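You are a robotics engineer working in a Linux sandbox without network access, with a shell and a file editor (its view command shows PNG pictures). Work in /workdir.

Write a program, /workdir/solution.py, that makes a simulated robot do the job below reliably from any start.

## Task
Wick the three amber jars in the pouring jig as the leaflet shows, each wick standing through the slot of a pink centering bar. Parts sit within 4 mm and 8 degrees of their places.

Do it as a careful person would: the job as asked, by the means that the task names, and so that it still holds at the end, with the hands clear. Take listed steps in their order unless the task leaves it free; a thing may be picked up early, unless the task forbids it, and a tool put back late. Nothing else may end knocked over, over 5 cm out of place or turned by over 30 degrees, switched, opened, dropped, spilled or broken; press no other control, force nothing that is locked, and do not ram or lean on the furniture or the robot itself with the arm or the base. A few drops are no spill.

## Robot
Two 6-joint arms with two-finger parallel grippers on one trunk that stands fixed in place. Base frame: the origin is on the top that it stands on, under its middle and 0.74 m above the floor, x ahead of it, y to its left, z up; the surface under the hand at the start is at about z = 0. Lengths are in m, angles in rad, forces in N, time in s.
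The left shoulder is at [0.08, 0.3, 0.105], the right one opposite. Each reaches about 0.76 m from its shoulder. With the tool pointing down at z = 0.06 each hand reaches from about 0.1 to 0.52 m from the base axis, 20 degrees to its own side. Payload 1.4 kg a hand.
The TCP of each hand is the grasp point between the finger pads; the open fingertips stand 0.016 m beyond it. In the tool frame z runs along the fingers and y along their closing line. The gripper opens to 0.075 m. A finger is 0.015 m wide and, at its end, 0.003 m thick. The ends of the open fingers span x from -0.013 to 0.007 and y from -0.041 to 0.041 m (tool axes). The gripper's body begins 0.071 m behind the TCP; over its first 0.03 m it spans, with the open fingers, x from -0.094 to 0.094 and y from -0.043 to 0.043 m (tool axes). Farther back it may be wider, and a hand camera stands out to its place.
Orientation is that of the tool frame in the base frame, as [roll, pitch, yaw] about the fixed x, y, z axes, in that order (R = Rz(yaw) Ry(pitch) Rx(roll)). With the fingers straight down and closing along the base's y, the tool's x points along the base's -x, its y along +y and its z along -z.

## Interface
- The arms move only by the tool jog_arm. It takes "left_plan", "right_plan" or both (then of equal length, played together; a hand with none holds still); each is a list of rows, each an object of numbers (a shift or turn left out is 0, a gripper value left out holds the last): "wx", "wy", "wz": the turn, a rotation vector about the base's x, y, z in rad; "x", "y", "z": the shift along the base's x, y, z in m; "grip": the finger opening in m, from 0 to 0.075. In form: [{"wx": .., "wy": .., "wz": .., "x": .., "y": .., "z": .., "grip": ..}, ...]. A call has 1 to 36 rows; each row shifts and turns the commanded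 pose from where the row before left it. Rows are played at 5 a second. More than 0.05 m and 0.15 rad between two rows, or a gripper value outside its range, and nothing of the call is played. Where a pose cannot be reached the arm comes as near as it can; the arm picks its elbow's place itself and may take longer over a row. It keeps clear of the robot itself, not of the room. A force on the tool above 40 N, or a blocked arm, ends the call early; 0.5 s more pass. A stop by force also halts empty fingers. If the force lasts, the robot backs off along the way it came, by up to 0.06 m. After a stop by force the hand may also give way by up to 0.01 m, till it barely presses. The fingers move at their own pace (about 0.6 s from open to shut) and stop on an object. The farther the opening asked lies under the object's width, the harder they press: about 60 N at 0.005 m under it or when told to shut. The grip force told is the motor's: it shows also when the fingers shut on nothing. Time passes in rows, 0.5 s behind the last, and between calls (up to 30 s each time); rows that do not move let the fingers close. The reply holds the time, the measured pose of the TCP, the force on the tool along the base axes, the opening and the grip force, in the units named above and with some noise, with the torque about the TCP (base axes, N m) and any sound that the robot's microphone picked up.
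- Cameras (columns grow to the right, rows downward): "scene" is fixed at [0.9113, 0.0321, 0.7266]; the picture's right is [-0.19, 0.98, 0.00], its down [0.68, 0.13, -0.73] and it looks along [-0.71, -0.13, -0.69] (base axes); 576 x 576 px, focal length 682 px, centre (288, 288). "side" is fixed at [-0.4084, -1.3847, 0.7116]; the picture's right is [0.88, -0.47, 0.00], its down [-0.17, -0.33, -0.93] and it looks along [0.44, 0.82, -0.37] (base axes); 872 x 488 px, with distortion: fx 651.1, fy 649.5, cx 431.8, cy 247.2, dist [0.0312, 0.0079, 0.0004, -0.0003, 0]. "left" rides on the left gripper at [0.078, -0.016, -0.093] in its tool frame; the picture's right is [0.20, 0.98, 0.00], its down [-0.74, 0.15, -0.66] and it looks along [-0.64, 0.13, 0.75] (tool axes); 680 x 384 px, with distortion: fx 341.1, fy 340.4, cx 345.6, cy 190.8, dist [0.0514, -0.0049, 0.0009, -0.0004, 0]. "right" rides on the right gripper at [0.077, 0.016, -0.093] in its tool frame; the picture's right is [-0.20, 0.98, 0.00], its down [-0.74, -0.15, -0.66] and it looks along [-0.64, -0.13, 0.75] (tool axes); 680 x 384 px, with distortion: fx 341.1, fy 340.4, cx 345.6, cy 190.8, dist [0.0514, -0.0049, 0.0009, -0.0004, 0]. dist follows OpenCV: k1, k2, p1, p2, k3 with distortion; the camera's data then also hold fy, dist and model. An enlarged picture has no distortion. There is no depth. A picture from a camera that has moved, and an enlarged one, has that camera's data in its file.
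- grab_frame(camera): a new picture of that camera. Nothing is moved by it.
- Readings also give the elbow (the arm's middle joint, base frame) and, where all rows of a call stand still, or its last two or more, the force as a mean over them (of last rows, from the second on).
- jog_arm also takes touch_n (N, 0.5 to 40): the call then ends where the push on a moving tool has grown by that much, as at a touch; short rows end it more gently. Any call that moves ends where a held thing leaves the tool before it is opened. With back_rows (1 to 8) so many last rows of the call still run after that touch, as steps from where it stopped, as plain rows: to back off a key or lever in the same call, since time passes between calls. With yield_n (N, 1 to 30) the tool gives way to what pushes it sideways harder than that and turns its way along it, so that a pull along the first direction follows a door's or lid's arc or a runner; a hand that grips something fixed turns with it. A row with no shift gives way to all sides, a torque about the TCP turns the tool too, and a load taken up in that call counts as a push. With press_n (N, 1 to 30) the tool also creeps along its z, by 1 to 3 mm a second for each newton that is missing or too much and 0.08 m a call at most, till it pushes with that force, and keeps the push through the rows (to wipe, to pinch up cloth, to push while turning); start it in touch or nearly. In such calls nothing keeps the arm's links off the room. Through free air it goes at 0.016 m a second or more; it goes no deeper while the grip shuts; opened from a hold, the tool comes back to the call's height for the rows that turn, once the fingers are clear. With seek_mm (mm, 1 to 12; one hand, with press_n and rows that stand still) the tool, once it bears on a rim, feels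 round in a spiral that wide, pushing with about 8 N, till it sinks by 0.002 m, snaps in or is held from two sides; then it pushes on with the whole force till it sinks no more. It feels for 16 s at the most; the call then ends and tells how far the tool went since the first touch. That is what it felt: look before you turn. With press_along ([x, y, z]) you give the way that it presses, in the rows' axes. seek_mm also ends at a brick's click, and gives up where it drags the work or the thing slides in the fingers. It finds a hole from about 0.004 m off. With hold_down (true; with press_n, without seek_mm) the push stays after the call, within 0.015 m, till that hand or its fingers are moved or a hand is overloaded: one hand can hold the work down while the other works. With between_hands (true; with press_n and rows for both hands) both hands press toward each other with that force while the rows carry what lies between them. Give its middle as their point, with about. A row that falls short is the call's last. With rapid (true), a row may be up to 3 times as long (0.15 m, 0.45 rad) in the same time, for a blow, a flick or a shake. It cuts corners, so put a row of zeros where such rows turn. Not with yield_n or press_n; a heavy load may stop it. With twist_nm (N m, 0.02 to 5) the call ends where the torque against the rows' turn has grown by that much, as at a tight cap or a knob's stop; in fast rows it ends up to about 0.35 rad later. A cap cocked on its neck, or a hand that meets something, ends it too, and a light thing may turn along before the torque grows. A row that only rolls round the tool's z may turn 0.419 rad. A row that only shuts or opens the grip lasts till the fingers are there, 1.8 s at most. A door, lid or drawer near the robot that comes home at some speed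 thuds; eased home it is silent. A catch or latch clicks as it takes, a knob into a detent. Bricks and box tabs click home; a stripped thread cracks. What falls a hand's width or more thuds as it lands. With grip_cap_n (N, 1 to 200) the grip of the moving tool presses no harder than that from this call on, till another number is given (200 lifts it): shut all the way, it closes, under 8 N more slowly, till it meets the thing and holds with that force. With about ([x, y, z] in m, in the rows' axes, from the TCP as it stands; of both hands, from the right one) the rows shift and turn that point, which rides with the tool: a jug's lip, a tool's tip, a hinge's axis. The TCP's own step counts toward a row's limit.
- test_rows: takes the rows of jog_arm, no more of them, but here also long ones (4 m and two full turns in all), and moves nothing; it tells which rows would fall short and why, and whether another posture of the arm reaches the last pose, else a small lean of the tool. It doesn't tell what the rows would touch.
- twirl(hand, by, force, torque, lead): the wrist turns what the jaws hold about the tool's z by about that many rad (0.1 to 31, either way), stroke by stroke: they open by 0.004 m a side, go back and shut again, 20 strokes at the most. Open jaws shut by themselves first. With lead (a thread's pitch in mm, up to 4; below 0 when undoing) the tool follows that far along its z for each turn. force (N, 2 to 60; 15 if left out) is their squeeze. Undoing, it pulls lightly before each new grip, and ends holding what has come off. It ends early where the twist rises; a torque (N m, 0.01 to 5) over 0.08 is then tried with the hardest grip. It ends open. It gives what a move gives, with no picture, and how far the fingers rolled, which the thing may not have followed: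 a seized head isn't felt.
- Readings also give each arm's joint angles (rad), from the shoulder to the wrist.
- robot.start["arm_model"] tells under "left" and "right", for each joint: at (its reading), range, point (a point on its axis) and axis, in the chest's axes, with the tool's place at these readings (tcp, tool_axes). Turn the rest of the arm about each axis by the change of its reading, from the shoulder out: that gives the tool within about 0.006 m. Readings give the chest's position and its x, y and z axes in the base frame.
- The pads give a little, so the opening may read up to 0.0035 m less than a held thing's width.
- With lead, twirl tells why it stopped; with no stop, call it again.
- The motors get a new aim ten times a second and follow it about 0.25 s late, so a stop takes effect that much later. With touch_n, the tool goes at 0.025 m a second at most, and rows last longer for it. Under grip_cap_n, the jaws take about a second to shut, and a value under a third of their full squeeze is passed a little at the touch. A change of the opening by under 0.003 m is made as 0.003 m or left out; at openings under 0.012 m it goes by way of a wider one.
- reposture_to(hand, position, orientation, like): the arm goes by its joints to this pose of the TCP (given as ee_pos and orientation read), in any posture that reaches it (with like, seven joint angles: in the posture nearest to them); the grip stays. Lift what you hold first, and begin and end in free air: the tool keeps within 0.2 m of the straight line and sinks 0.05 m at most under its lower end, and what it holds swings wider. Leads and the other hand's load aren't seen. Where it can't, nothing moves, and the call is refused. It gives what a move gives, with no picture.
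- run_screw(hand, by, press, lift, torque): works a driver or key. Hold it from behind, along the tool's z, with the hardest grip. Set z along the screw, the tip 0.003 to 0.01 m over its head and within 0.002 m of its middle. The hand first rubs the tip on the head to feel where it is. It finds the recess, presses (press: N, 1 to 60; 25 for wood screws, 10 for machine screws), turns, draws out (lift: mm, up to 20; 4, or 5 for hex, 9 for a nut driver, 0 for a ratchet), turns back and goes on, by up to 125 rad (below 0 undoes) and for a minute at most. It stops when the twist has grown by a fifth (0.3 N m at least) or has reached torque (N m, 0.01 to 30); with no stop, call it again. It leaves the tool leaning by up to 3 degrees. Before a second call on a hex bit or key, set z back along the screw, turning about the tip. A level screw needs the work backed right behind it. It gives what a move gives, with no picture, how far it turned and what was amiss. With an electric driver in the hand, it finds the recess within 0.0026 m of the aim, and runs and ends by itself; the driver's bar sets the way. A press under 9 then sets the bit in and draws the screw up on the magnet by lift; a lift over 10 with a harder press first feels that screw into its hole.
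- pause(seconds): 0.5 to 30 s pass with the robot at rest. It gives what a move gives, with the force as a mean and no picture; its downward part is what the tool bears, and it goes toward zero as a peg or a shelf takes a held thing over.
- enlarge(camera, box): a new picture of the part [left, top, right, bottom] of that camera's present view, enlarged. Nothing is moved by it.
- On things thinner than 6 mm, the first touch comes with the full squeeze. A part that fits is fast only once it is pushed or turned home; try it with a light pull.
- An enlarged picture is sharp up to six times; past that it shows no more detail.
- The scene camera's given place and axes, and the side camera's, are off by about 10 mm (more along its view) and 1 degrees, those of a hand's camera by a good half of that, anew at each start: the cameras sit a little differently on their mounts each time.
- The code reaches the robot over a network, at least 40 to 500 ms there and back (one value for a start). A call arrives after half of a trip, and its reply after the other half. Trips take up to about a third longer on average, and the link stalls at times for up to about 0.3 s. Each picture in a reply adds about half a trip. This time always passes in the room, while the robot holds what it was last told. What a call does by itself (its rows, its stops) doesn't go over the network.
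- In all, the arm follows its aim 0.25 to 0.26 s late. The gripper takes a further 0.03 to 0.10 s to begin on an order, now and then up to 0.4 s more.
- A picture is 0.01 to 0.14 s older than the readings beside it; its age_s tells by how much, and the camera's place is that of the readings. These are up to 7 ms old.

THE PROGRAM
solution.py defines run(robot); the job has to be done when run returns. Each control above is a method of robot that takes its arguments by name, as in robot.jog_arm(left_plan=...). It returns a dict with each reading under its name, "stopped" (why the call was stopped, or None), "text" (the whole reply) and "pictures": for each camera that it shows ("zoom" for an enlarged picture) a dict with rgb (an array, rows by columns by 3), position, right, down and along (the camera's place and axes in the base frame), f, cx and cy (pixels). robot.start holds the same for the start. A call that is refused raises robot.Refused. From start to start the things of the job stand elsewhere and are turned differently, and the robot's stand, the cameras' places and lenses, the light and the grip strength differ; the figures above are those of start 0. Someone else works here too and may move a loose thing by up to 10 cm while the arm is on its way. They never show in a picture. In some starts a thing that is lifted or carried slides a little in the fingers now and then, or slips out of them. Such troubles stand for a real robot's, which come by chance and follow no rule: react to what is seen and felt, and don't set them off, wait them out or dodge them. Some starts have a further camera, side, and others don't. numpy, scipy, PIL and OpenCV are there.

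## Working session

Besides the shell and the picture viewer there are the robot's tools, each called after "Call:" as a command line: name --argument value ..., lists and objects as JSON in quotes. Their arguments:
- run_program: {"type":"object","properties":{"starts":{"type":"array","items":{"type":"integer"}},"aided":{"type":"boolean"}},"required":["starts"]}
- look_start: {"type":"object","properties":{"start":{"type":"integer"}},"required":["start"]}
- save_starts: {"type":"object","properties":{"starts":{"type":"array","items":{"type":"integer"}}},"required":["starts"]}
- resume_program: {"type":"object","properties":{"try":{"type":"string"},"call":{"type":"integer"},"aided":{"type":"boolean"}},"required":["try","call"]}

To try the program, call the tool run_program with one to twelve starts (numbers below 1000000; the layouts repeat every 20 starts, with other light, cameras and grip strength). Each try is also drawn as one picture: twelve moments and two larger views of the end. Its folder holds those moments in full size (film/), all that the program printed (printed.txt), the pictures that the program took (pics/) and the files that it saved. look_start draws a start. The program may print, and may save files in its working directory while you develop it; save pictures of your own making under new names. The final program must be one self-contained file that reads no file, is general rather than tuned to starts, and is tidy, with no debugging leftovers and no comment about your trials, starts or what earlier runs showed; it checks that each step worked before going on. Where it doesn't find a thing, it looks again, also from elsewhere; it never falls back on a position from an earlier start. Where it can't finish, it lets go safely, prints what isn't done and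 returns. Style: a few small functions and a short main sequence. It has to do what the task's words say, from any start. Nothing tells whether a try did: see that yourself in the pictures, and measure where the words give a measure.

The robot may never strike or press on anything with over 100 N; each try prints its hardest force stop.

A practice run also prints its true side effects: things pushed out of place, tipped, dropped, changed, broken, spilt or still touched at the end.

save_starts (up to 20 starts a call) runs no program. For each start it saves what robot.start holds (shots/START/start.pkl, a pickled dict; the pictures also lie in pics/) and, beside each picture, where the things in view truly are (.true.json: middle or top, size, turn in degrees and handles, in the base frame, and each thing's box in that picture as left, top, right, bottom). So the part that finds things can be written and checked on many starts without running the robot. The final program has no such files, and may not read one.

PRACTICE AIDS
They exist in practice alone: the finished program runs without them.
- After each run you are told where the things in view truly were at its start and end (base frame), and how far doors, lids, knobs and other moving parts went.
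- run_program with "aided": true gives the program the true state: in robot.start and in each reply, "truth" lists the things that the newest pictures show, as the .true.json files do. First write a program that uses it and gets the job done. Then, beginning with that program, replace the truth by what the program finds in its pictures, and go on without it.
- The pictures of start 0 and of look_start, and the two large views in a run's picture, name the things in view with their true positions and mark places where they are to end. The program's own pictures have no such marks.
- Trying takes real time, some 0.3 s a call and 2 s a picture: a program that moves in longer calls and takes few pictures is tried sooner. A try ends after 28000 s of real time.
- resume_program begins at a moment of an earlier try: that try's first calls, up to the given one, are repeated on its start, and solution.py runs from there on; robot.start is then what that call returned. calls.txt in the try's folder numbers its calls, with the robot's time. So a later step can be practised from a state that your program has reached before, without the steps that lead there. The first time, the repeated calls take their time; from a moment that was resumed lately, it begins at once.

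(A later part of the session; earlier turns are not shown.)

```bash
cd /workdir; cat src/e_arm.py src/f_kinds.py src/g_finding.py
```

```text
# ---------------------------------------------------------------- arms

OPEN, TOUCH = 0.075, 6.5
TIPS = np.array([0, 0, 0.013])


class Trouble(Exception):
    """A step did not work out."""


def camera_pose(picture):
    axes = np.column_stack([picture['right'], picture['down'], picture['along']])
    return pose(picture['position'], Rotation.from_matrix(axes).as_matrix())


def clearance(parts, obstacles, enough=0.03):
    """About the least distance between any of the parts and any obstacle or the table."""
    least = enough
    placed = [(other.shape, other.T) for other in obstacles]
    middles = np.array([apply(T, shape.middle) for shape, T in placed]).reshape(-1, 3)
    radii = np.array([shape.radius for shape, _ in placed])
    for part in parts:
        here = part.T
        least = min(least, apply(here, part.shape.cloud)[:, 2].min())
        for i in np.flatnonzero(norm(middles - apply(here, part.shape.middle), axis=1) - radii - part.shape.radius < least):
            shape, T = placed[i]
            between = inv(T) @ here
            least = min(least, shape.distance(apply(between, part.shape.cloud)).min(),
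                        part.shape.distance(apply(inv(between), shape.cloud)).min())
    return least


def rows_between(start, end, stride, swing):
    shift, turn = end[:3, 3] - start[:3, 3], rotvec(end[:3, :3] @ start[:3, :3].T)
    count = int(max(norm(shift) / stride, norm(turn) / swing)) + 1
    return [dict(zip(('x', 'y', 'z', 'wx', 'wy', 'wz'), (np.r_[shift, turn] / count).tolist())) for _ in range(count)]


class Arm:
    """One arm, moved by true tool poses in the jig's world."""

    def __init__(self, cell, side, start):
        self.cell, self.side, self.sign = cell, side, 1 if side == 'left' else -1
        self.chain, self.q, self.load, self.fixes = Chain(start, side), None, None, 0
        self.read(start)
        self.lens = start['pictures'][side]
        self.mount = inv(self.reading) @ camera_pose(self.lens)

    def read(self, reply):
        value = lambda name: reply[f'{self.side}_{name}']
        self.reading = pose(value('ee_pos'), Rotation.from_euler('xyz', value('orientation')).as_matrix())
        self.gap, self.force = value('finger_gap'), np.array(value('contact_force'))
        q = self.chain.solve(self.reading, self.chain.frames, np.array(value('joint angles'))[JOINTS])[0][0]
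        self.chain.forget(0 if self.q is None else norm(q - self.q))
        self.q = q
        self.renew()

    def renew(self):
        T, cov, _ = self.chain.predict(self.q)
        self.hand = Body(T, cov=cov)
        self.shoulder = Body(pose((self.chain.points[0] + self.chain.errors[6:9]) * (X + Y)), SHOULDER)
        if self.load:
            self.load.parent = self.hand

    def parts(self, hand, gap):
        """Two fingers, palm and camera of the hand."""
        fingers = [Body(pose(side * gap / 2 * Y), shape, parent=hand) for side, shape in FINGERS.items()]
        return fingers + [Body(np.eye(4), PALM, parent=hand), Body(self.mount, CAMERA, parent=hand)]

    def links(self, q):
        """Upper arm and forearm at these joint angles."""
        _, (points,), (axes,) = self.chain.true_frames(q[None])
        lines = [(points[i], unit(points[i + 1] - points[i])) for i in (1, 2)]
        return [Body(pose(at, np.column_stack([np.cross(axes[1], way), axes[1], way])), LINK) for at, way in lines]

    def bearing(self, point):
        return np.arctan2(*(point - self.shoulder.T[:3, 3])[1::-1])

    def reachable(self, T):
        """The pose, leaned outward no more than it takes to reach it."""
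        axis = rot(self.bearing(T[:3, 3]) * Z) @ -Y
        poses = [pose(T[:3, 3], rot(axis * lean * DEG) @ T[:3, :3]) for lean in range(0, 60, 3)]
        margin = self.chain.solve(poses)[1]
        return poses[np.argmax(np.minimum(margin, 4 * DEG))]

    def lookout(self, x, y, heading, pitch, z=0.19):
        """A pose to look from; y and the heading (degrees) count toward the arm's own side."""
        place = np.array([x, self.sign * y, z])
        roll = np.clip(self.sign * heading * DEG - self.bearing(place), -95 * DEG, 95 * DEG)
        return self.reachable(pose(place, tool_down(self.bearing(place) + roll, pitch * DEG)))

    def jog(self, rows):
        """Plays rows; returns why they were stopped, if they were."""
        for first in range(0, len(rows), 36):
            reply = self.cell.robot.jog_arm(**{self.side + '_plan': rows[first:first + 36]})
            for arm in self.cell.arms:
                arm.read(reply)
            if self.load and (not self.holds(self.load.grasp) or 'left the tool' in (reply['stopped'] or '')):
                lost, self.load = self.load, None
                self.cell.forget(lost)
                raise Trouble(f'a {lost.kind.name} slipped out of the fingers')
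            if reply['stopped']:
                return reply['stopped']

    def rows(self, path, stride, swing=0.12):
        """The rows that lead through a path of joint angles."""
        poses = [self.reading, *self.chain.frames(path)[0]]
        return [row for a, b in zip(poses, poses[1:]) for row in rows_between(a, b, stride, swing)]

    def may_go(self, T, nearer):
        """Whether the arm gets to the pose, and by so much nearer, without meeting the robot itself."""
        way = min(((body.T - T)[:3, 3] * (X + Y) for body in [self.cell.trunk] + [arm.shoulder for arm in self.cell.arms]), key=norm)
        if norm(way) > 0.2:
            return True
        q = self.chain.solve(shifted(T, nearer * unit(way)))[0][0]
        rows = self.rows(np.linspace(self.q, q, 9)[1:], 1, 4)
        return 'meet' not in self.cell.robot.test_rows(**{self.side + '_plan': rows})['text']

    def step(self, T, stride=0.008):
        """A short straight move."""
        q, margin = self.chain.solve(T, near=self.q)
        if margin[0] < -2 * DEG:
            raise Trouble(f'the {self.side} arm cannot reach its aim')
        return self.jog(self.rows(q, stride))

    def settle(self, T, within=0.6 * MM, tries=5):
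        """Corrects what the soft joints fell short by."""
        for _ in range(tries):
            miss = to_twist(inv(T) @ self.hand.T)
            if norm(miss[:3]) < within and norm(miss[3:]) < 15 * within:
                break
            if self.step(T):
                raise Trouble(f'the {self.side} arm was stopped')

    def advance(self, T, stride=0.005):
        """Goes straight to T in short steps and stops where something holds it back; returns how far short it is."""
        start, lag = self.hand.T, 0
        way, along = to_twist(inv(start) @ T), unit((T - start)[:3, 3])
        count = int(norm(way[:3]) / stride) + 1
        short = lambda aim: (aim - self.hand.T)[:3, 3] @ along
        for k in range(1, count + 4):
            aim = start @ from_twist(way * min(1, k / count))
            stopped = self.step(aim)
            lag += short(aim)
            if stopped or -self.force @ along > TOUCH or lag > 0.012 or k >= count and short(T) < 0.6 * MM:
                break
        return short(T)

    def grip(self, gap):
        if gap == 0 or abs(gap - self.gap) > 0.002:
            self.jog([{'grip': float(gap)}, {'x': 0.0}])

    def holds(self, grasp):
        return max(grasp.width - 0.005, 0.1 * MM) < self.gap < grasp.width + 0.003

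    def room(self, T, gap, obstacles, load=None):
        hand = Body(T)
        carried = [Body(load.local, load.shape, parent=hand)] if load else []
        return clearance(self.parts(hand, gap) + carried, obstacles)

    def route(self, goal, height):
        """Joint angles along a way up to the height, across, and down to the goal."""
        legs = []
        for T in (self.hand.T, goal):
            rises = np.linspace(0, max(height - T[2, 3], 0), int(max(height - T[2, 3], 0) / 0.02) + 2)[1:]
            legs.append(self.chain.solve([self.reachable(shifted(T, rise * Z)) for rise in rises])[0])
        count = int(np.abs(legs[1][-1] - legs[0][-1]).max() / 0.07) + 2
        return np.vstack([legs[0][:-1], np.linspace(legs[0][-1], legs[1][-1], count), legs[1][-2::-1],
                          self.chain.solve(goal)[0]])

    def travel(self, goal, lowest=0.0):
        """Goes to the goal by the lowest way that keeps clear of everything known."""
        self.cell.aim = goal
        if self.chain.solve(goal)[1][0] < -2 * DEG:
            raise Trouble(f'the {self.side} arm cannot reach its aim')
        obstacles = self.cell.obstacles(self, [self.load])
        room = lambda T: self.room(T, self.gap, obstacles, self.load)
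        ends = [(T[:3, 3], room(T)) for T in (self.hand.T, goal)]
        best = None
        for height in np.arange(max(lowest, min(self.hand.T[2, 3], goal[2, 3])), 0.33, 0.025):
            path = self.route(goal, height)
            poses = self.chain.true_frames(path)[0]
            lack = max(min(0.018, *(gap + 0.3 * norm(T[:3, 3] - at) - MM for at, gap in ends)) - room(T) for T in poses)
            if best is None or lack < best[0] - MM:
                best = lack, path
            if lack <= 0:
                break
        if best[0] > 0.012:
            raise Trouble(f'the {self.side} arm finds no free way')
        if self.jog(self.rows(best[1], 0.025)):
            raise Trouble(f'the {self.side} arm was stopped on its way')


# ---------------------------------------------------------------- the parts

def probes(inner, outer):
    """Points that should (+1) and should not (-1) show a thing's colour, its origin first."""
    return np.array([(*p, 1) for p in [(0, 0, 0), *inner]] + [(*p, -1) for p in outer]) * (MM, MM, MM, 1)


def turned(degrees):
    return pose(R=rot(np.array(degrees) * DEG))


Take = namedtuple('Take', 'cost T gap')


class Grasp:
    """The tool's pose in a part's frame, from where the fingertips touch it (mm), turned and then pitched.

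    The fingers may come in askew by one of the slack angles: shutting, they turn the part square.
    Set down on the board, the grasp's frame is turned by `down`; from there the part settles by itself.
    """

    def __init__(self, touch, pitch, width, cost, turn=(0, 0, 0), slack=((0, 0, 0),), down=(0, 0, 0)):
        frame = pose(np.array(touch) * MM) @ turned(turn)
        tool = pose(R=tool_down(0, pitch * DEG)) @ pose(-TIPS)
        self.T, self.down, self.width = frame @ tool, (turned(down) @ inv(frame))[:3, :3], width * MM
        self.takes = [Take(cost + (norm(skew) / 10) ** 2 + tight, frame @ turned(skew) @ tool,
                           min(OPEN, (width + spare + 0.3 * norm(skew)) * MM))
                      for skew in slack for tight, spare in ((0, 18), (1.5, 9))]


class Kind:
    """One sort of part: how it looks, rests, is gripped and goes into its place.

    seat: its height over the board when in place. entry: how far above that it first meets the work.
    `grasps` take it to its place; `helpers` only serve to set it down in a handier way.
    """

    def __init__(self, name, shape, probes, rests, turns, seat, entry, grasps, helpers):
        self.name, self.shape, self.probes = name, shape, probes
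        self.rests = [turned(turn)[:3, :3] for turn in rests]
        self.turns = [turned(360 * i / turns * Z) for i in range(turns)]
        self.ups = [rest[2] @ turn[:3, :3] for rest in self.rests for turn in self.turns] + [-Z]
        self.seat, self.entry, self.grasps, self.helpers = seat * MM, entry * MM, grasps, helpers

    def settled(self, R):
        """The nearest way of resting on a level surface."""
        up = max(self.ups, key=lambda up: up @ R[2])
        return R @ rot(unit(np.cross(up, R[2])) * np.arccos(min(1, up @ R[2])))

    def resting(self, R, spot, ground):
        """The pose in which it meets the ground, let down over a spot."""
        points = self.shape.cloud @ R.T + spot * (X + Y)
        return pose((*spot[:2], np.max(ground(points) - points[:, 2])), R)


ROLLS, TWISTS = box(range(-21, 22, 7), (0,), (0,)), box((0,), (0,), (-14, 0, 14))
SKEWS = box(range(-35, 36, 7), (0,), (-20, 0, 20))
JARS = Kind('jar', JAR, probes(ring(23, -24, 6) + ring(23, 24, 6), ring(42, 0, 6)),
            rests=[(0, 0, 0), (0, 90, 0)], turns=24, seat=36, entry=16,
            grasps=[Grasp((0, 0, 4), pitch, 56, abs(pitch - 10) / 30) for pitch in (0, 10, 20, 30, 45)],
            helpers=[Grasp((0, 0, 0), pitch, 56, 1 + abs(lean) / 12, down=(0, lean, 0))
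                     for pitch, lean in ((45, 0), (55, 0), (-45, 0), (-55, -8), (105, 90), (-75, -90), (135, 90), (-135, -90))])
WICKS = Kind('wick', WICK, probes([(0, 0, z) for z in (-32, -20, -10, 10, 20, 32, 42)], ring(16, 10, 4) + 2 * box((0,), (0,), (-62, 62))),
             rests=[(0, 0, 0), (0, 96, 0), (93, 0, 0)], turns=2, seat=57, entry=56,
             grasps=[Grasp((0, 0, 29), pitch, 1.8, abs(pitch - 12) / 15, (0, 0, 90)) for pitch in (10, 15, 20, 25, 35, 45, 55)],
             helpers=[Grasp((0, 0, 0), pitch, width, 1, (0, 0, turn), TWISTS) for width, turn in ((12.7, 0), (1.8, 90)) for pitch in (60, -56)]
             + [Grasp((np.sign(pitch) * deep, 0, -18), pitch, width, 8, (0, 0, turn), TWISTS, (0, np.sign(pitch) * 95, 0))
                for deep, width, turn in ((3, 12.7, 0), (0, 1.8, 90)) for pitch in (110, -80)])
BARS = Kind('bar', BAR, probes(box((-33, -17, 17, 33), (-8, 8), (2,)), box((-25, 25), (-24, 24), (0,)) + box((-50, 50), (0,), (0,))),
            rests=[(0, 0, 0), (90, 0, 0), (180, 0, 0)], turns=2, seat=69, entry=42,
            grasps=[Grasp((0, 0, z), pitch, 24, abs(pitch - 10) / 30 + max(z, 0), slack=ROLLS)
                    for pitch in (-10, 0, 10, 20) for z in (-1.5, 1.5)],
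            helpers=[Grasp((x, 0, 1), pitch, 24, 2 + abs(x) / 10, slack=SKEWS) for x in (0, 25, -25) for pitch in (0, 20, 38)]
            + [Grasp((x, side * 3, z), pitch, width, abs(pitch) / 30 + abs(x) / 10, (-side * 90, 0, 0), SKEWS, (-side * 52, 0, 0))
               for x, z, width, pitches in ((0, 0, 16, (-15, 0, 15, 30, 42)), (-22, 0, 16, (-15, 0, 15, 30, 42)),
                                            (21, 0, 16, (-10, 0, 10)), (32, 2.5, 11, (-10, 0, 10)))
               for pitch in pitches for side in (1, -1)]
            + [Grasp((x, 0, 1), pitch, 24, 2, (180, 0, 0), ROLLS, (0, lean, 0)) for x, pitch, lean in ((27, -36, -106), (-27, 40, 106))])
KINDS = JARS, WICKS, BARS


class Thing(Body):
    """A jar, wick or bar; `level` tells that it rests on one flat surface, `sure` that its top is known."""

    def __init__(self, kind, T, level):
        super().__init__(T, kind.shape)
        self.kind, self.level, self.grasp, self.sure, self.seatings = kind, level, None, kind is not JARS, 0
        self.loosen(5)

    @property
    def upright(self):
        return self.T[2, 2] > 0.75

    def loosen(self, mm):
        """Expects it to rest within about so many millimetres of where it was."""
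        T = pose(self.T[:3, 3], self.kind.settled(self.T[:3, :3])) if self.level else self.T
        spin = 0.1 if self.kind is JARS and (abs(T[2, 2]) > 0.5 or not self.level) else 3 * mm
        if self.level:
            cov = reframed(spread((mm, mm, 0.7), (0.7, 0.7, spin)), pose(R=T[:3, :3].T))
        else:
            cov = spread(mm, (2 * mm, 2 * mm, spin))
        self.parent = None
        self.expect(T, cov)

    def grip(self, hand, local, mm):
        """Expects it between the pads, where it may have slid and swung."""
        self.parent, self.level = hand, False
        self.expect(local, reframed(spread((mm, 0.3, mm), (0.6, 1.2 * mm, 0.6)), inv(local) @ pose(TIPS / 2)))


# ---------------------------------------------------------------- finding things

SPOTS = np.array([(x, y, 0) for x in np.arange(0.06, 0.58, 0.005) for y in np.arange(-0.5, 0.5, 0.005)])
BELIEF = 0.28
HEADINGS = [rot(angle * DEG * Z) for angle in range(0, 360, 12)]


def votes(colour, points, views, others, alike=()):
    """How well the points have the colour, as a mean over the views that see them, and not before a thing of like colour."""
    total, count = np.zeros(len(points)), np.zeros(len(points))
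    for view in views:
        seen, eye = np.flatnonzero(view.sees(points, others)), view.T[:3, 3]
        for body in alike:
            seen = seen[np.isinf(first_hit(eye, unit(points[seen] - eye), body, 2 * MM))]
        if len(seen):
            pixels, depth = view.project(points[seen])
            reach = 0.002 * view.focal[0] / np.median(depth)
            rgb, pixels = view.patch(pixels, 3 * reach + 4)
            fit = cv2.dilate(colour_map(rgb, colour), np.ones((2 * round(reach) + 1,) * 2))
            total[seen] += cv2.GaussianBlur(fit, (0, 0), reach / 2)[tuple(pixels.round().astype(int).T[::-1])]
            count[seen] += 1
    return total / (count + 0.3)


def guesses(colour, probes, middles, rest, views, others, count):
    """The likeliest poses by colour alone. A probe is a point and +1 or -1: whether it should have the colour."""
    alike = [body for body in others if {body.shape.colour, colour} <= {'amber', 'wick'}]
    middles = middles[votes(colour, middles + rest @ probes[0, :3], views, others, alike) > 0.2]
    points = middles[:, None, None] + np.array([probes[:, :3] @ (turn @ rest).T for turn in HEADINGS])
    cells, which = np.unique((points.reshape(-1, 3) / 0.002).round().astype(int) @ [1 << 24, 1 << 12, 1],
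                             return_index=True, return_inverse=True)[1:]
    fits = votes(colour, points.reshape(-1, 3)[cells], views, others, alike)[which].reshape(points.shape[:3])
    scores, found = fits ** (2 - probes[:, 3]) @ probes[:, 3] / np.sum(probes[:, 3] > 0), []
    while len(found) < count and scores.max(initial=0) > 0.2:
        i, k = np.unravel_index(scores.argmax(), scores.shape)
        found.append((scores[i, k], pose(middles[i], HEADINGS[k] @ rest)))
        scores[norm(middles - middles[i], axis=1) < 0.025] = 0
    return found


def find_jig(view):
    """How well the jig agrees with this one view, and its pose by that view."""
    spots = probes(box((44, -44, 128, -128), (0, 34, -34), (0,)) + box(POCKETS, (36, -36), (0,)),
                   box(range(-120, 121, 60), (65, -65), (-11,)) + box((155, -155), (25, -25), (-11,)))
    best = 0, None
    for _, T in guesses('wood', spots, SPOTS[::3] + JIG_TOP * Z, np.eye(3), [view], [], 4):
        jig = Body(T @ pose((BOARD_TOP - JIG_TOP) * Z, rot(np.pi * (T[0, 1] < 0) * Z)), JIG, spread(np.array([8, 8, 15]), 3.5))
        search(jig, [(view, jig)], [], [10, 7, 5, 3, 2])
        jig.prior = jig.local
        refine([jig], [(view, jig), (view, Body(np.eye(4), BOARD, parent=jig))], [jig], [6, 3, 2, 1])
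        score, share = agreement([(view, jig)], [])
        best = max(best, (score * min(1, 1.5 * share), jig.T), key=lambda entry: entry[0])
    return best


def best_views(thing, views, others, count=4):
    """The views that show most of the thing, largest."""
    points = apply(thing.T, thing.shape.cloud)
    worth = [view.sees(points, others, thing).mean() ** 2 * np.sqrt(view.focal[0] / view.project(points)[1].mean())
             for view in views]
    return [views[i] for i in np.argsort(worth)[::-1][:count] if worth[i] > 0.15 * max(worth) + 1]


def fit_loosely(thing, views, others):
    """Fits a thing that may be some millimetres off; returns how well it then agrees."""
    pairs = [(view, thing) for view in best_views(thing, views, others)]
    search(thing, pairs, others, [5, 4, 3, 2, 1.5])
    thing.loosen(3)
    refine([thing], pairs, others, [3, 2, 1.5])
    return agreement(pairs, others, 3)[0]


def absent(thing, views, others):
    """Whether some view looks at where the thing was, and none shows its colour there."""
    points = apply(thing.T, thing.kind.probes[thing.kind.probes[:, 3] > 0, :3])
    others = [other for other in others if other is not thing]
    shown = [votes(thing.shape.colour, points, [view], others).mean() for view in views if view.sees(points, others).mean() > 0.8]
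    return max(shown, default=1) < 0.15


def candidates(cell, kind, T):
    """What a hint may stand for: colour does not tell every heading, nor whether it leans on the board's edge."""
    angles = (0, 180) if abs(T[2, 2]) < 0.5 else (0, 60, 120) if kind is WICKS else (0,)
    around = np.array(ring(0.02 + np.abs(kind.shape.cloud[:, :2]).max(), 0))
    heights = cell.ground(T[:3, 3] + around)
    downhill = unit((heights.max() - heights) @ around)
    for R in (rot(angle * DEG * Z) @ T[:3, :3] for angle in angles):
        for height in np.unique(heights[heights < JIG_TOP] if heights.min() < JIG_TOP else heights):
            yield Thing(kind, kind.resting(R, T[:3, 3], lambda points: height), True)
        for tilt in (11, 22) if np.ptp(heights) and kind is not WICKS else ():
            yield Thing(kind, kind.resting(rot(np.cross(Z, downhill) * tilt * DEG) @ R, T[:3, 3], cell.ground), False)


def plausibility(cell, thing):
    """Favours things that stand upright and level, and that neither float nor sink in."""
    points = apply(thing.T, thing.shape.cloud)
    off = points[:, 2].min() - cell.ground(thing.T[None, :3, 3] if thing.level else points).min()
    return 0.03 * thing.level - 0.05 * (not thing.upright) - 25 * max(0, abs(off) - 0.002)


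def identify(cell, kind, hints, views):
    """The thing that fits best near the hinted poses, after its score."""
    return max(((fit_loosely(thing, views, cell.solids()) + plausibility(cell, thing), thing)
                for T in hints for thing in candidates(cell, kind, T)), key=lambda entry: entry[0])


def find_in_places(cell, kind, views):
    """Adds the things of a kind that stand in their places and are not known yet."""
    for place in cell.places(kind):
        if len(cell.all(kind)) < 3 and {thing.kind for thing in cell.at(place)} == set(KINDS[:KINDS.index(kind)]):
            thing = Thing(kind, place, True)
            if fit_loosely(thing, views, cell.solids()) > BELIEF + 0.05:
                cell.things.append(thing)


def find(cell, kind, views, spots):
    """Adds the loose things of a kind that the views show at the spots and that are not known yet."""
    free = lambda T: all(other.shape.distance(apply(inv(other.T), T[:3, 3])) > 0.004 for other in cell.things)
    missing, ground, hints, found = 3 - len(cell.all(kind)), cell.ground(spots), [], []
    for rest, height in itertools.product(kind.rests, np.unique(ground)) if missing else []:
        middles = spots[ground == height] + (height - (kind.shape.cloud @ rest[2]).min()) * Z
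        hints += guesses(kind.shape.colour, kind.probes, middles, rest, views, cell.solids(), 5)
    hints.sort(key=lambda hint: -hint[0])
    for _ in range(missing + 3):
        hints = [hint for hint in hints if free(hint[1])]
        if not hints or sum(worth > 1.2 * hints[0][0] for worth, _ in found) >= missing:
            break
        near = [norm((T - hints[0][1])[:2, 3]) < 0.025 for _, T in hints]
        poses = {round(T[2, 2], 1): T for (vote, T), here in zip(hints[::-1], near[::-1]) if here and vote > 0.7 * hints[0][0]}
        score, thing = identify(cell, kind, poses.values(), views)
        thing.sure |= thing.upright and not cell.doubted
        if score + 0.5 * max(0, hints[0][0] - 0.6) > BELIEF and free(thing.T):
            cell.things.append(thing)
            found.append((score * hints[0][0] * (3 if thing.upright else 2) * 0.7 ** cell.doubts(thing), thing))
        hints = [hint for hint, here in zip(hints, near) if not here]
    for _, thing in sorted(found, key=lambda entry: -entry[0])[missing:]:
        cell.things.remove(thing)


def find_all(cell, views, spots):
    for kind in KINDS:
        find_in_places(cell, kind, views)
        find(cell, kind, views, spots)
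```

```bash
cd /workdir; cat src/h_cell.py src/i_planning.py
```

```text
# ---------------------------------------------------------------- the workplace

def zoom_box(lens, T, points):
    """A box round the points in the picture of a camera at this pose; None if they are out of it."""
    local = apply(inv(T), points)
    flat = local[:, :2] / np.maximum(local[:, 2:], 1e-3)
    flat = flat * (1 + lens.get('dist', [0])[0] * np.minimum(np.sum(flat ** 2, 1, keepdims=True), 2))
    pixels, size = flat * lens['f'] + (lens['cx'], lens['cy']), np.array(lens['rgb'].shape[1::-1])
    middle = (pixels.min(0) + pixels.max(0)) / 2
    half = size / 2 * np.clip(np.max((np.ptp(pixels, axis=0) + 16) / size), 1 / 5, 1)
    if np.all((middle > 0) & (middle < size)):
        middle = np.clip(middle, half, size - half)
        return [round(edge) for edge in np.r_[middle - half, middle + half]]


class Cell:
    """The robot, and what it knows of the things before it. The jig fixes the frame."""

    def __init__(self, robot):
        self.robot, self.jig, self.surveys = robot, None, 0
        self.things, self.doubted, self.shunned = [], [], []
        self.arms = [Arm(self, side, robot.start) for side in ('left', 'right')]
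        self.cameras, self.greys, self.aim = list(self.arms), defaultdict(list), np.eye(4)
        self.lens = robot.start['pictures']['scene']
        self.scene = Body(camera_pose(self.lens), cov=spread(12, 1))
        self.trunk = Body(np.eye(4), TRUNK)
        self.fixed, self.leaflet = [self.trunk], []

    def all(self, kind):
        return [thing for thing in self.things if thing.kind is kind]

    def solids(self):
        return self.fixed + self.things

    def ground(self, points):
        """The height of the table, the board or the jig at these points."""
        return np.max([np.where(body.shape.distance(apply(inv(body.T), points * (X + Y) + (top - MM) * Z)) < 0, top, 0)
                       for body, top in ((self.board, BOARD_TOP), (self.jig, JIG_TOP))], 0)

    def places(self, kind):
        return [self.jig.T @ pose((x * MM, 0, kind.seat)) for x in POCKETS]

    def at(self, place):
        """The things that stand in or over the same pocket."""
        return [thing for thing in self.things if thing.parent is None and norm((thing.T - place)[:2, 3]) < 0.02]

    def over(self, place):
        """The things that reach over the pocket with any part."""
        return [thing for thing in self.things if norm((apply(thing.T, thing.shape.cloud) - place[:3, 3])[:, :2], axis=1).min() < 0.03]

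    def forget(self, thing):
        self.things.remove(thing)
        self.doubted.append(thing.T[:3, 3])

    def doubts(self, thing):
        """How often a thing was given up at this spot."""
        return sum(norm((spot - thing.T[:3, 3])[:2]) < 0.015 for spot in self.doubted)

    def robot_parts(self, arms):
        return [part for arm in arms for part in arm.parts(arm.hand, arm.gap) + arm.links(arm.q) + [arm.shoulder]]

    def obstacles(self, arm, but):
        others = self.robot_parts([other for other in self.arms if other is not arm])
        return [body for body in self.solids() if body not in but] + self.leaflet + others + [arm.shoulder]

    def view(self, arm=None, focus=None):
        """A new picture from an arm's camera or the scene's; with a focus, enlarged round those points if they show."""
        name, lens, parent, mount = (arm.side, arm.lens, arm.hand, arm.mount) if arm else \
            ('scene', self.lens, self.scene, np.eye(4))
        blockers = self.robot_parts([other for other in self.arms if other is not arm])
        blockers += arm.parts(arm.hand, arm.gap)[:3] if arm else []
        if focus is None:
            picture = self.robot.grab_frame(camera=name)['pictures'][name]
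        else:
            box = zoom_box(lens, parent.T @ mount, focus)
            if not box or View(lens, mount, parent, blockers).sees(focus, self.leaflet).mean() < 0.2:
                return None
            picture = self.robot.enlarge(camera=name, box=box)['pictures']['zoom']
        return self.balanced(View(picture, mount, parent, blockers), self.greys[name])

    def balanced(self, view, greys):
        """Takes the colour cast out of a view, by how the grey board looks to its camera."""
        if self.jig and len(greys) < 9:
            points = apply(self.jig.T, np.array(box(range(-220, 221, 20), range(70, 190, 15), (0,))) * MM)
            columns, rows = view.project(points[view.sees(points, self.solids())])[0].astype(int).T
            greys += [np.median(view.image[rows, columns], 0) + 1] if len(rows) > 60 else []
        if greys:
            grey = np.median(greys, 0)
            view.white = 255 * np.clip(grey / grey.max(), 0.75, 1) * np.clip(grey.max() / 165, 0.6, 1)
        return view

    def calibrate(self, arm):
        """Finds where the arm's camera sits, from the fingers in its pictures."""
        mount, pairs = Body(arm.mount, cov=spread(np.array([4.5, 4.5, 9]), 0.4)), []
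        for gap in (0.03, OPEN):
            arm.grip(gap)
            view = View(self.robot.grab_frame(camera=arm.side)['pictures'][arm.side], np.eye(4), mount)
            pairs += [(view, finger) for finger in arm.parts(None, arm.gap)[:2]]
        search(mount, pairs, [], [5, 4, 3, 2, 1.5, 1, 1])
        refine([mount], pairs, [], [2, 1, 1])
        arm.mount = mount.T

    def anchor(self, view):
        """Looks for the jig in a view; the first to show it fixes the frame. The scene camera is used once it has shown it."""
        score, T = find_jig(view)
        if score < 0.42:
            return False
        first = not self.jig
        if first:
            self.jig = Body(pose((*T[:2, 3], BOARD_TOP), rot(np.arctan2(T[1, 0], T[0, 0]) * Z)), JIG)
            self.board, self.leaflet = Body(self.jig.T, BOARD), [Body(self.jig.T, LEAFLET)]
            self.fixed += [self.jig, self.board]
        if view.parent is self.scene:
            self.scene.local = self.jig.T @ inv(T) @ self.scene.T
            self.scene.prior = self.scene.prior if first else self.scene.local
            refine([self.scene], [(view, self.jig), (view, self.board)], self.solids(), [2, 1])
            self.scene.expect(self.scene.T, self.scene.doubt + spread(0.2, 0.02))
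            self.cameras.append(None)
        return True

    def overview(self):
        """The scene camera's view in a list, which is empty while that camera cannot be set right."""
        view = self.view()
        return [view] if None in self.cameras or self.anchor(view) else []

    def fix(self, arm, view, q):
        """Corrects the arm by the jig and the board in a view that it took at these joint angles; tells whether they showed.

        While the arm may still be far off, only a fit of the pockets' rims is believed.
        """
        hand, pairs, known = view.parent, [(view, self.jig), (view, self.board)], arm.fixes >= 3
        hand.expect(*arm.chain.predict(q)[:2])
        best = 0.2, hand.prior, None
        for spans in ([], [5, 3, 2], [12, 9, 7, 5, 3, 2], [20, 16, 12, 9, 7, 5, 3, 2]):
            hand.local = hand.prior
            search(hand, pairs[:1], self.solids(), spans)
            refine([hand], pairs, self.solids(), [5, 3, 2, 1])
            rims, share = agreement(pairs[:1], self.solids(), outlines=False)
            score = max(rims - 0.1, known and agreement(pairs[:1], self.solids())[0])
            if score > best[0] + 0.02 and share > 0.15 and hand.surprise() < 40:
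                best = score, hand.local, hand.doubt
            if best[0] > 0.45 or known and len(spans) > 3:
                break
        _, hand.local, hand.doubt = best
        if hand.doubt is None:
            return False
        arm.chain.learn(q, hand)
        arm.fixes += 1
        arm.renew()
        return True

    def station(self, arm):
        """Where an idle arm waits, its camera looking at the jig from a little before its line."""
        return arm.lookout(self.jig.T[0, 3] + 0.15, arm.sign * self.jig.T[1, 3] + 0.28, -80, 35, 0.17)

    def outlooks(self, arm):
        """Poses from which the arm's camera sees the jig and the table round it; others at each survey."""
        x, y, swing = self.jig.T[0, 3], arm.sign * self.jig.T[1, 3], (0, 1, -1)[self.surveys % 3]
        return [arm.lookout(x - 0.06, y + 0.05, -15 + 25 * swing, 0, 0.18),
                arm.lookout(x + 0.15, y + 0.1, -125, 5 - 15 * swing, 0.18),
                arm.lookout(0.21 + 0.03 * swing, 0.15, 25 + 20 * swing, 0),
                arm.lookout(0.22 - 0.04 * swing, 0.43, -90, 0), self.station(arm)]

    def start(self):
        """Raises the arms, calibrates their cameras and finds the jig."""
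        first = View(self.lens, np.eye(4), self.scene, self.robot_parts(self.arms))
        for arm in self.arms:
            arm.travel(arm.lookout(0.24, 0.24, -80, 15, 0.21), 0.2)
        for arm in self.arms:
            self.calibrate(arm)
        found = self.anchor(self.view()) or self.anchor(first)
        for x, y, heading in ((0.3, 0.42, -60), (0.15, 0.5, 20), (0.2, 0.17, -30)):
            if not found:
                for arm in self.arms:
                    arm.travel(arm.lookout(x, y, heading, 10, 0.21), 0.2)
                found = any(self.anchor(self.view(arm)) for arm in (None, *self.arms))
        if not found:
            raise Trouble('the jig is not to be seen')

    def survey(self):
        """Looks over the table with every camera."""
        views, unfixed = [], []
        for arm in self.arms:
            for T in self.outlooks(arm):
                arm.travel(arm.reachable(T), 0.17)
                views.append(self.view(arm))
                if not self.fix(arm, views[-1], arm.q):
                    unfixed.append((arm, views[-1], arm.q))
        for arm, view, q in unfixed:
            self.fix(arm, view, q)
        self.trunk.local = pose(np.mean([arm.chain.errors[6:9] for arm in self.arms], 0) * (X + Y))
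        self.surveys += 1
        if min(arm.fixes for arm in self.arms) < 2:
            raise Trouble('a hand camera does not make out the jig')
        return views + self.overview()

    def park(self, arm):
        """Sends the arm to its station, unless it is there; returns the views that this gave."""
        if norm((arm.hand.T - self.station(arm))[:3, 3]) < 0.02:
            return []
        arm.travel(self.station(arm), 0.15)
        arm.grip(OPEN)
        return [self.refresh(arm)]

    def make_way(self, arm, poses):
        """Parks the other arm, and turns it aside if the hand would come near it over these poses."""
        other, = set(self.arms) - {arm}
        self.park(other)
        raised = [shifted(T, rise * Z) for T in poses for rise in (0.03, 0.08, 0.13)]
        if min(arm.room(T, OPEN, self.robot_parts([other])) for T in raised) < 0.025:
            other.travel(other.lookout(0.33, 0.5, -55, 35, 0.17), 0.15)

    def refresh(self, arm):
        """Checks the arm's pose against the jig; returns the view."""
        view = self.view(arm)
        self.fix(arm, view, arm.q)
        view.parent = arm.hand
        return view

    def zooms(self, focus):
        """Enlarged views of the points from each camera that has them in sight."""
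        return [view for view in (self.view(camera, focus) for camera in self.cameras) if view]

    def close_views(self, things):
        return self.zooms(np.vstack([apply(thing.T, 1.35 * thing.shape.cloud) for thing in things]))

    def look(self, arm, things):
        """Fits the cameras and the things to close pictures; returns how well each thing agrees."""
        views = self.close_views(things)
        own = {thing: [(view, thing) for view in views] for thing in things}
        for thing in things:
            seek(thing, own[thing], self.solids(), 8)
        eyes = [other.hand for other in self.arms] + [self.scene]
        refine(eyes + things, list(itertools.product(views, things + [self.jig, self.board])), self.solids(), [3, 2, 1.5, 1])
        scores = [agreement(own[thing], self.solids())[0] for thing in things]
        if min(scores) > BELIEF:
            arm.chain.learn(arm.q, arm.hand)
        self.scene.local = self.scene.prior
        for other in self.arms:
            other.renew()
        return scores


# ---------------------------------------------------------------- planning

BACK, HOVER, RELEASE = 0.045, 0.009, 0.011
Move = namedtuple('Move', 'cost arm thing grasp take goal entry')
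NO_MOVE = Move(np.inf, *[None] * 6)


def backed(T, distance=BACK):
    return T @ pose(-distance * Z)


def easiest(cell, arm, takes, rise, but):
    """Of tool poses the one that the arm takes best, also drawn back and raised: its cost and index."""
    costs, poses, gaps = map(np.array, zip(*takes))
    ways = np.array([poses, poses @ backed(np.eye(4)), pose(rise * Z) @ poses])
    q, margin = arm.chain.solve(ways)
    margin, reach = margin.reshape(3, -1).min(0), norm(poses[:, :2, 3] - arm.shoulder.T[:2, 3], axis=1)
    costs = costs + 0.15 * q[:len(poses), 5] ** 2 + 3 * reach ** 2 + np.maximum(0, 2 - margin / (6 * DEG)) ** 2
    for failed in cell.shunned:
        costs += 5 * np.all(np.abs(ways - failed) < (0.2, 0.2, 0.2, 0.012), axis=(2, 3)).any(0)
    best, obstacles = (np.inf, 0), cell.obstacles(arm, but)
    for i in np.argsort(costs):
        if margin[i] > 2 * DEG and costs[i] < best[0] and arm.room(poses[i], gaps[i], []) > MM:
            room = min(arm.room(T, gaps[i], obstacles + arm.links(q[i])[:1]) for T in ways[:, i])
            room = min(room, arm.room(shifted(ways[1, i], 0.07 * Z), gaps[i], obstacles) - 0.004)
            cost = costs[i] + max(0, 2 - room / 0.006) ** 2
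            if room > MM and cost < best[0] and arm.may_go(poses[i], 0):
                best = min(best, (cost + 6 * (not arm.may_go(poses[i], 0.004)), i))
    return best


def taking(cell, arm, thing, grasp, place):
    """The easiest way to take the thing by this grasp where it lies so, in the thing's frame."""
    takes = [take._replace(T=turn @ take.T) for take in grasp.takes for turn in thing.kind.turns]
    cost, i = easiest(cell, arm, [take._replace(T=place @ take.T) for take in takes], 0.02, [thing, *cell.at(place)])
    return takes[i]._replace(cost=cost)


def leaving(cell, arm, grasp, goals, entry, but):
    """The cost of bringing a part to the easiest of the goals (each after its own cost), and that goal."""
    cost, i = easiest(cell, arm, [Take(cost, goal @ grasp.T, grasp.width + RELEASE) for cost, goal in goals], entry + HOVER, but)
    return cost, goals[i][1]


def direct_moves(cell, kind, things, places):
    """For each thing and each place the easiest move between them."""
    table = [[NO_MOVE for _ in places] for _ in things]
    for arm, grasp in itertools.product(cell.arms, kind.grasps):
        takes = [taking(cell, arm, thing, grasp, thing.T) for thing in things]
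        goals = [leaving(cell, arm, grasp, [(0, place @ turn) for turn in kind.turns], kind.entry, cell.at(place)) for place in places]
        for (row, thing, take), (k, (cost, goal)) in itertools.product(zip(table, things, takes), enumerate(goals)):
            if take.cost + cost < row[k].cost:
                row[k] = Move(take.cost + cost, arm, thing, grasp, take, goal, kind.entry)
    return table


def righting(cell, thing, place):
    """What it would cost to stand the thing upright from this pose."""
    return min(20, *(taking(cell, arm, thing, grasp, place).cost for arm in cell.arms for grasp in thing.kind.helpers if grasp.down[2, 2] > 0.9))


def free_spots(cell, thing, radius):
    """Spots on the board before the jig with room for this radius, each after a cost for what lies near."""
    spots = apply(cell.jig.T, np.array(box(range(-200, 201, 50), (105, 150), (0,))) * MM)
    others = np.vstack([apply(other.T, other.shape.cloud) for other in cell.things if other is not thing] + [-X])
    rooms = norm(spots[:, None, :2] - others[:, :2], axis=2).min(1) - radius
    return [(max(0, 3 - rooms[i] / 0.012) ** 2, spots[i]) for i in np.argsort(-rooms) if rooms[i] >= min(0.012, rooms.max())]


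def setting_down(cell, arm, thing, grasp):
    """The cost of setting the thing on a free spot, and the pose to leave it in."""
    standing = thing.kind.settled(grasp.down)[2, 2] > 0.5
    goals = [(cost, thing.kind.resting(R @ grasp.down, spot, cell.ground))
             for cost, spot in free_spots(cell, thing, norm(thing.shape.cloud @ grasp.down[:2].T, axis=1).max())
             for R in HEADINGS[::2 if standing else 4]]
    if not standing:
        goals = [(cost + righting(cell, thing, goal), goal) for cost, goal in goals[:64] if goal[0, 2] < 0.3]
    return leaving(cell, arm, grasp, goals, 0, [thing])


def relay(cell, thing):
    """A move that sets the thing on a free spot, where it is easier to take."""
    best = NO_MOVE
    for grasp, arm in itertools.product(thing.kind.grasps + thing.kind.helpers, cell.arms):
        take = taking(cell, arm, thing, grasp, thing.T)
        if take.cost < best.cost:
            cost, goal = setting_down(cell, arm, thing, grasp)
            if take.cost + cost < best.cost:
                best = Move(take.cost + cost, arm, thing, grasp, take, goal, 0)
    return best


def cheapest(moves):
    return min(moves, key=lambda move: move.cost, default=NO_MOVE)


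def next_move(cell, kind, things, places):
    """The next move toward filling the places with the things; what lies in a place's way goes first."""
    for place in places:
        blocking = [thing for other in KINDS[KINDS.index(kind):] for thing in cell.over(place) if thing.kind is other]
        if blocking:
            if len(blocking) > 1 or blocking[0].kind is not kind:
                return relay(cell, blocking[-1])
            things, places = blocking, [place]
            break
    table = direct_moves(cell, kind, things, places)
    pairings = [[row[k] for row, k in zip(table, order)] for order in itertools.permutations(range(len(places)))]
    move = cheapest(min(pairings, key=lambda moves: sum(min(move.cost, 30) for move in moves)))
    return move if move.cost < 20 else cheapest([move._replace(cost=move.cost - 15)] + [relay(cell, thing) for thing in things])


def plan(cell, kind, things, places):
    """The next move; where none of the things can be taken, one that clears a neighbour away."""
    if not things:
        raise Trouble(f'a {kind.name} is not to be seen')
    move = next_move(cell, kind, things, places)
    if np.isinf(move.cost):
        loose = [other for other in cell.things if other not in things and cell.ground(other.T[None, :3, 3]) < JIG_TOP]
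        move = cheapest(relay(cell, other) for other in loose if min(norm(other.T[:2, 3] - thing.T[:2, 3]) for thing in things) < 0.09)
    if np.isinf(move.cost):
        raise Trouble(f'no {kind.name} can be taken where it lies')
    return move
```

```bash
cd /workdir; cat src/j_handling.py src/k_main.py
```

```text
# ---------------------------------------------------------------- handling

TIPPING = [pose(np.array((x, 0, z)) * MM) @ turned((0, tilt, 0))
           for x, z, tilt in ((2, 11, -7), (2, 5.2, -7), (-3, 5.2, -7), (-3, 0, 0), (0, 0, 0))]


def sight(cell, arm, thing, mm, least=BELIEF):
    """Measures a resting thing anew."""
    thing.loosen(mm)
    if cell.look(arm, [thing])[0] < least:
        cell.forget(thing)
        raise Trouble(f'a {thing.kind.name} is not where it was')


def approach(cell, move):
    """Brings the open fingers over the part, and looks whether all still lies where it did."""
    arm, thing = move.arm, move.thing
    cell.make_way(arm, [thing.T @ move.take.T, move.goal @ move.grasp.T])
    arm.grip(move.take.gap)
    arm.travel(backed(thing.T @ move.take.T), 0.13)
    views = [cell.refresh(arm), *cell.overview()]
    for other in [other for other in cell.things if absent(other, views, cell.solids())]:
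        if absent(other, cell.close_views([other]), cell.solids()):
            cell.forget(other)
            raise Trouble(f'a {other.kind.name} has been moved')
    sight(cell, arm, thing, 4, BELIEF if cell.doubts(thing) else 0.38)
    arm.settle(backed(thing.T @ move.take.T, BACK - 0.008), 1.5 * MM)
    sight(cell, arm, thing, 2)


def let_go(arm, gap):
    """Opens the fingers and draws them back."""
    if arm.load:
        arm.load.loosen(2)
        arm.load = None
    arm.grip(min(OPEN, gap))
    arm.step(backed(arm.hand.T, 0.012))
    arm.step(arm.reachable(backed(arm.hand.T, BACK - 0.012)), 0.012)


def pick(cell, move):
    """Grips the part and lifts it clear of what it stood on or in."""
    arm, thing, grasp = move.arm, move.thing, move.grasp
    rise = max([0.01] + [(place - thing.T)[2, 3] + thing.kind.entry + HOVER for place in cell.places(thing.kind) if thing in cell.at(place)])
    if arm.advance(thing.T @ move.take.T, 0.008) < 0.004:
        arm.grip(0)
    if not arm.holds(grasp):
        let_go(arm, move.take.gap)
        cell.forget(thing)
        raise Trouble(f'the fingers did not get a {thing.kind.name}')
    arm.load, thing.grasp = thing, grasp
    thing.grip(arm.hand, inv(grasp.T), 3)
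    arm.step(arm.reachable(shifted(arm.hand.T, rise * Z)))


def line_up(cell, move):
    """Holds the part just over its goal, a bar over the wick's tip; returns that pose."""
    arm, thing = move.arm, move.thing
    below = cell.at(move.goal) if move.entry else []
    over = shifted(move.goal, (move.entry + HOVER) * Z)
    arm.travel(shifted(over, 0.003 * Z) @ inv(thing.local))
    cell.refresh(arm)
    for mm in (3, 1.5, 1, 1):
        thing.grip(arm.hand, thing.local, mm)
        for other in below:
            other.loosen(1)
        if cell.look(arm, [thing] + below)[0] < BELIEF:
            raise Trouble(f'the {thing.kind.name} does not sit in the fingers as it was gripped')
        for wick in set(below) & set(cell.all(WICKS)):
            over[:2, 3] = apply(wick.T, 0.046 * Z)[:2]
        if mm < 3 and norm((over - thing.T)[:2, 3]) < 1.2 * MM:
            break
        arm.settle(over @ inv(thing.local))
    return over


def way_down(move, over):
    """The part's poses on its way to the goal. A bar is threaded on the wick, then tipped into the jar one end first."""
    if move.thing.kind is BARS and move.entry:
        return [shifted(over, -0.02 * Z), *(move.goal @ TIPPING)]
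    return [move.goal]


def is_open(arm, jar):
    """Feels with the shut fingertips whether a standing jar is open at the top."""
    above = pose(jar.T[:3, 3] + 0.058 * Z, tool_down(arm.bearing(jar.T[:3, 3]), 10 * DEG))
    arm.travel(above)
    arm.grip(0.004)
    short = arm.advance(shifted(above, -0.026 * Z))
    arm.step(above)
    return short < 0.005


def put(cell, move):
    """Brings the part to its goal, lets go of it and looks how it stands."""
    arm, thing = move.arm, move.thing
    for slack in (1.6 * MM, 2 * MM, 4 * MM) if move.entry else (6 * MM,) * 2:
        over = line_up(cell, move)
        if all(arm.advance(T @ inv(thing.local), 0.004) < 0.006 for T in way_down(move, over)) and (thing.T - move.goal)[2, 3] < slack:
            break
        arm.step(shifted(arm.hand.T, (over - thing.T)[2, 3] * Z))
    else:
        raise Trouble(f'the {thing.kind.name} does not go down')
    let_go(arm, move.grasp.width + RELEASE)
    if not move.entry:
        thing.local = thing.kind.resting(thing.kind.settled(thing.T[:3, :3]), thing.T[:3, 3], cell.ground)
    thing.level, thing.seatings = True, thing.seatings + bool(move.entry)
    sight(cell, arm, thing, 1.5 if move.entry else 7)
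    if thing.upright and not thing.sure:
        thing.local, thing.sure = thing.T @ turned((0 if is_open(arm, thing) else 180, 0, 0)), True
    cell.park(arm)


def unload(cell):
    """Sets down whatever a hand still holds: on a free spot or, with no way there, right below."""
    for arm in [arm for arm in cell.arms if arm.load]:
        thing = arm.load
        goal = setting_down(cell, arm, thing, thing.grasp)[1]
        try:
            arm.travel(shifted(goal, 0.02 * Z) @ inv(thing.local))
        except Trouble:
            if not arm.load:
                raise
            cell.shunned.append(arm.hand.T)
            goal = thing.kind.resting(thing.T[:3, :3], thing.T[:3, 3], cell.ground)
        arm.advance(goal @ inv(thing.local))
        let_go(arm, thing.grasp.width + RELEASE)
        cell.forget(thing)


# ---------------------------------------------------------------- the job

def misfit(thing, place):
    """How far a thing is from a place, as a share of what is allowed. A wick's turn is squared by its bar."""
    off = inv(place) @ thing.T
    turn = 0 if thing.kind is JARS else np.arcsin(min(1, abs(off[1, 0]))) / (2.5 if thing.kind is WICKS else 1)
    return max(norm(off[:3, 3] * (1, 1, 1.3)) / 0.004, max(np.arccos(np.clip(off[2, 2], -1, 1)), turn) / (8 * DEG))


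def seated(thing, place):
    """Whether it is well within what is allowed; once it has been set in again, less to spare will do."""
    return misfit(thing, place) < 0.6 + 0.15 * np.clip(thing.seatings, 1, 3)


def pending(cell, kind):
    """The things of a kind that are not in a place, and the places that lack one."""
    things, places = cell.all(kind), cell.places(kind)
    return ([thing for thing in things if not any(seated(thing, place) for place in places)],
            [place for place in places if not any(seated(thing, place) for thing in things)])


def take_stock(cell, near):
    """Looks for the things that are not accounted for: near where they were given up, then all over the table."""
    views = [cell.refresh(arm) for arm in cell.arms] if near else []
    for arm in cell.arms if cell.surveys else []:
        views += cell.park(arm)
    if near:
        views += cell.overview() + cell.zooms(cell.doubted[-1] * (X + Y) + np.array(ring(0.11, 0.01, 8) + ring(0.09, 0.09, 8)))
        spots = SPOTS[norm(SPOTS[:, None, :2] - np.array(cell.doubted)[-3:, :2], axis=2).min(1) < 0.13]
        find_all(cell, views, spots)
    if len(cell.things) < 9:
        find_all(cell, views + cell.survey(), SPOTS)


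def inspect(cell):
    """Measures everything once more, with the hands clear."""
    for arm in cell.arms:
        cell.park(arm)
    for place in cell.places(JARS):
        things = cell.at(place)
        for thing in things:
            thing.loosen(1)
        for thing, score in zip(things, cell.look(cell.arms[0], things)):
            if score < 0.15:
                cell.forget(thing)
                raise Trouble(f'a {thing.kind.name} does not show in its place')


def next_kind(cell):
    return next((kind for kind in KINDS if pending(cell, kind)[1]), None)


def work(cell):
    """Jars, then wicks, then bars; after any trouble it looks again and goes on from what it sees."""
    failures = 0
    for _ in range(50):
        try:
            unload(cell)
            if len(cell.things) < 9 and (failures or cell.surveys < 3):
                take_stock(cell, near=bool(cell.doubted) and failures < 3)
            kind = next_kind(cell)
            if kind:
                move = plan(cell, kind, *pending(cell, kind))
                approach(cell, move)
                pick(cell, move)
                put(cell, move)
            if not next_kind(cell):
                inspect(cell)
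            if not next_kind(cell):
                return
            failures = 0
        except Trouble as trouble:
            print('Trouble:', trouble)
            cell.shunned.append(cell.aim)
            failures += 1
            if failures > 7:
                return


def run(robot):
    cell = Cell(robot)
    try:
        cell.start()
        work(cell)
        unload(cell)
        for arm in cell.arms:
            cell.park(arm)
    except (Trouble, robot.Refused) as trouble:
        print('Stopped:', trouble)
    for kind in KINDS:
        left = len(pending(cell, kind)[1]) if cell.jig else 3
        print(f'Not done: {left} of the 3 {kind.name}s not in place.' if left else f'All {kind.name}s are in place.')
```

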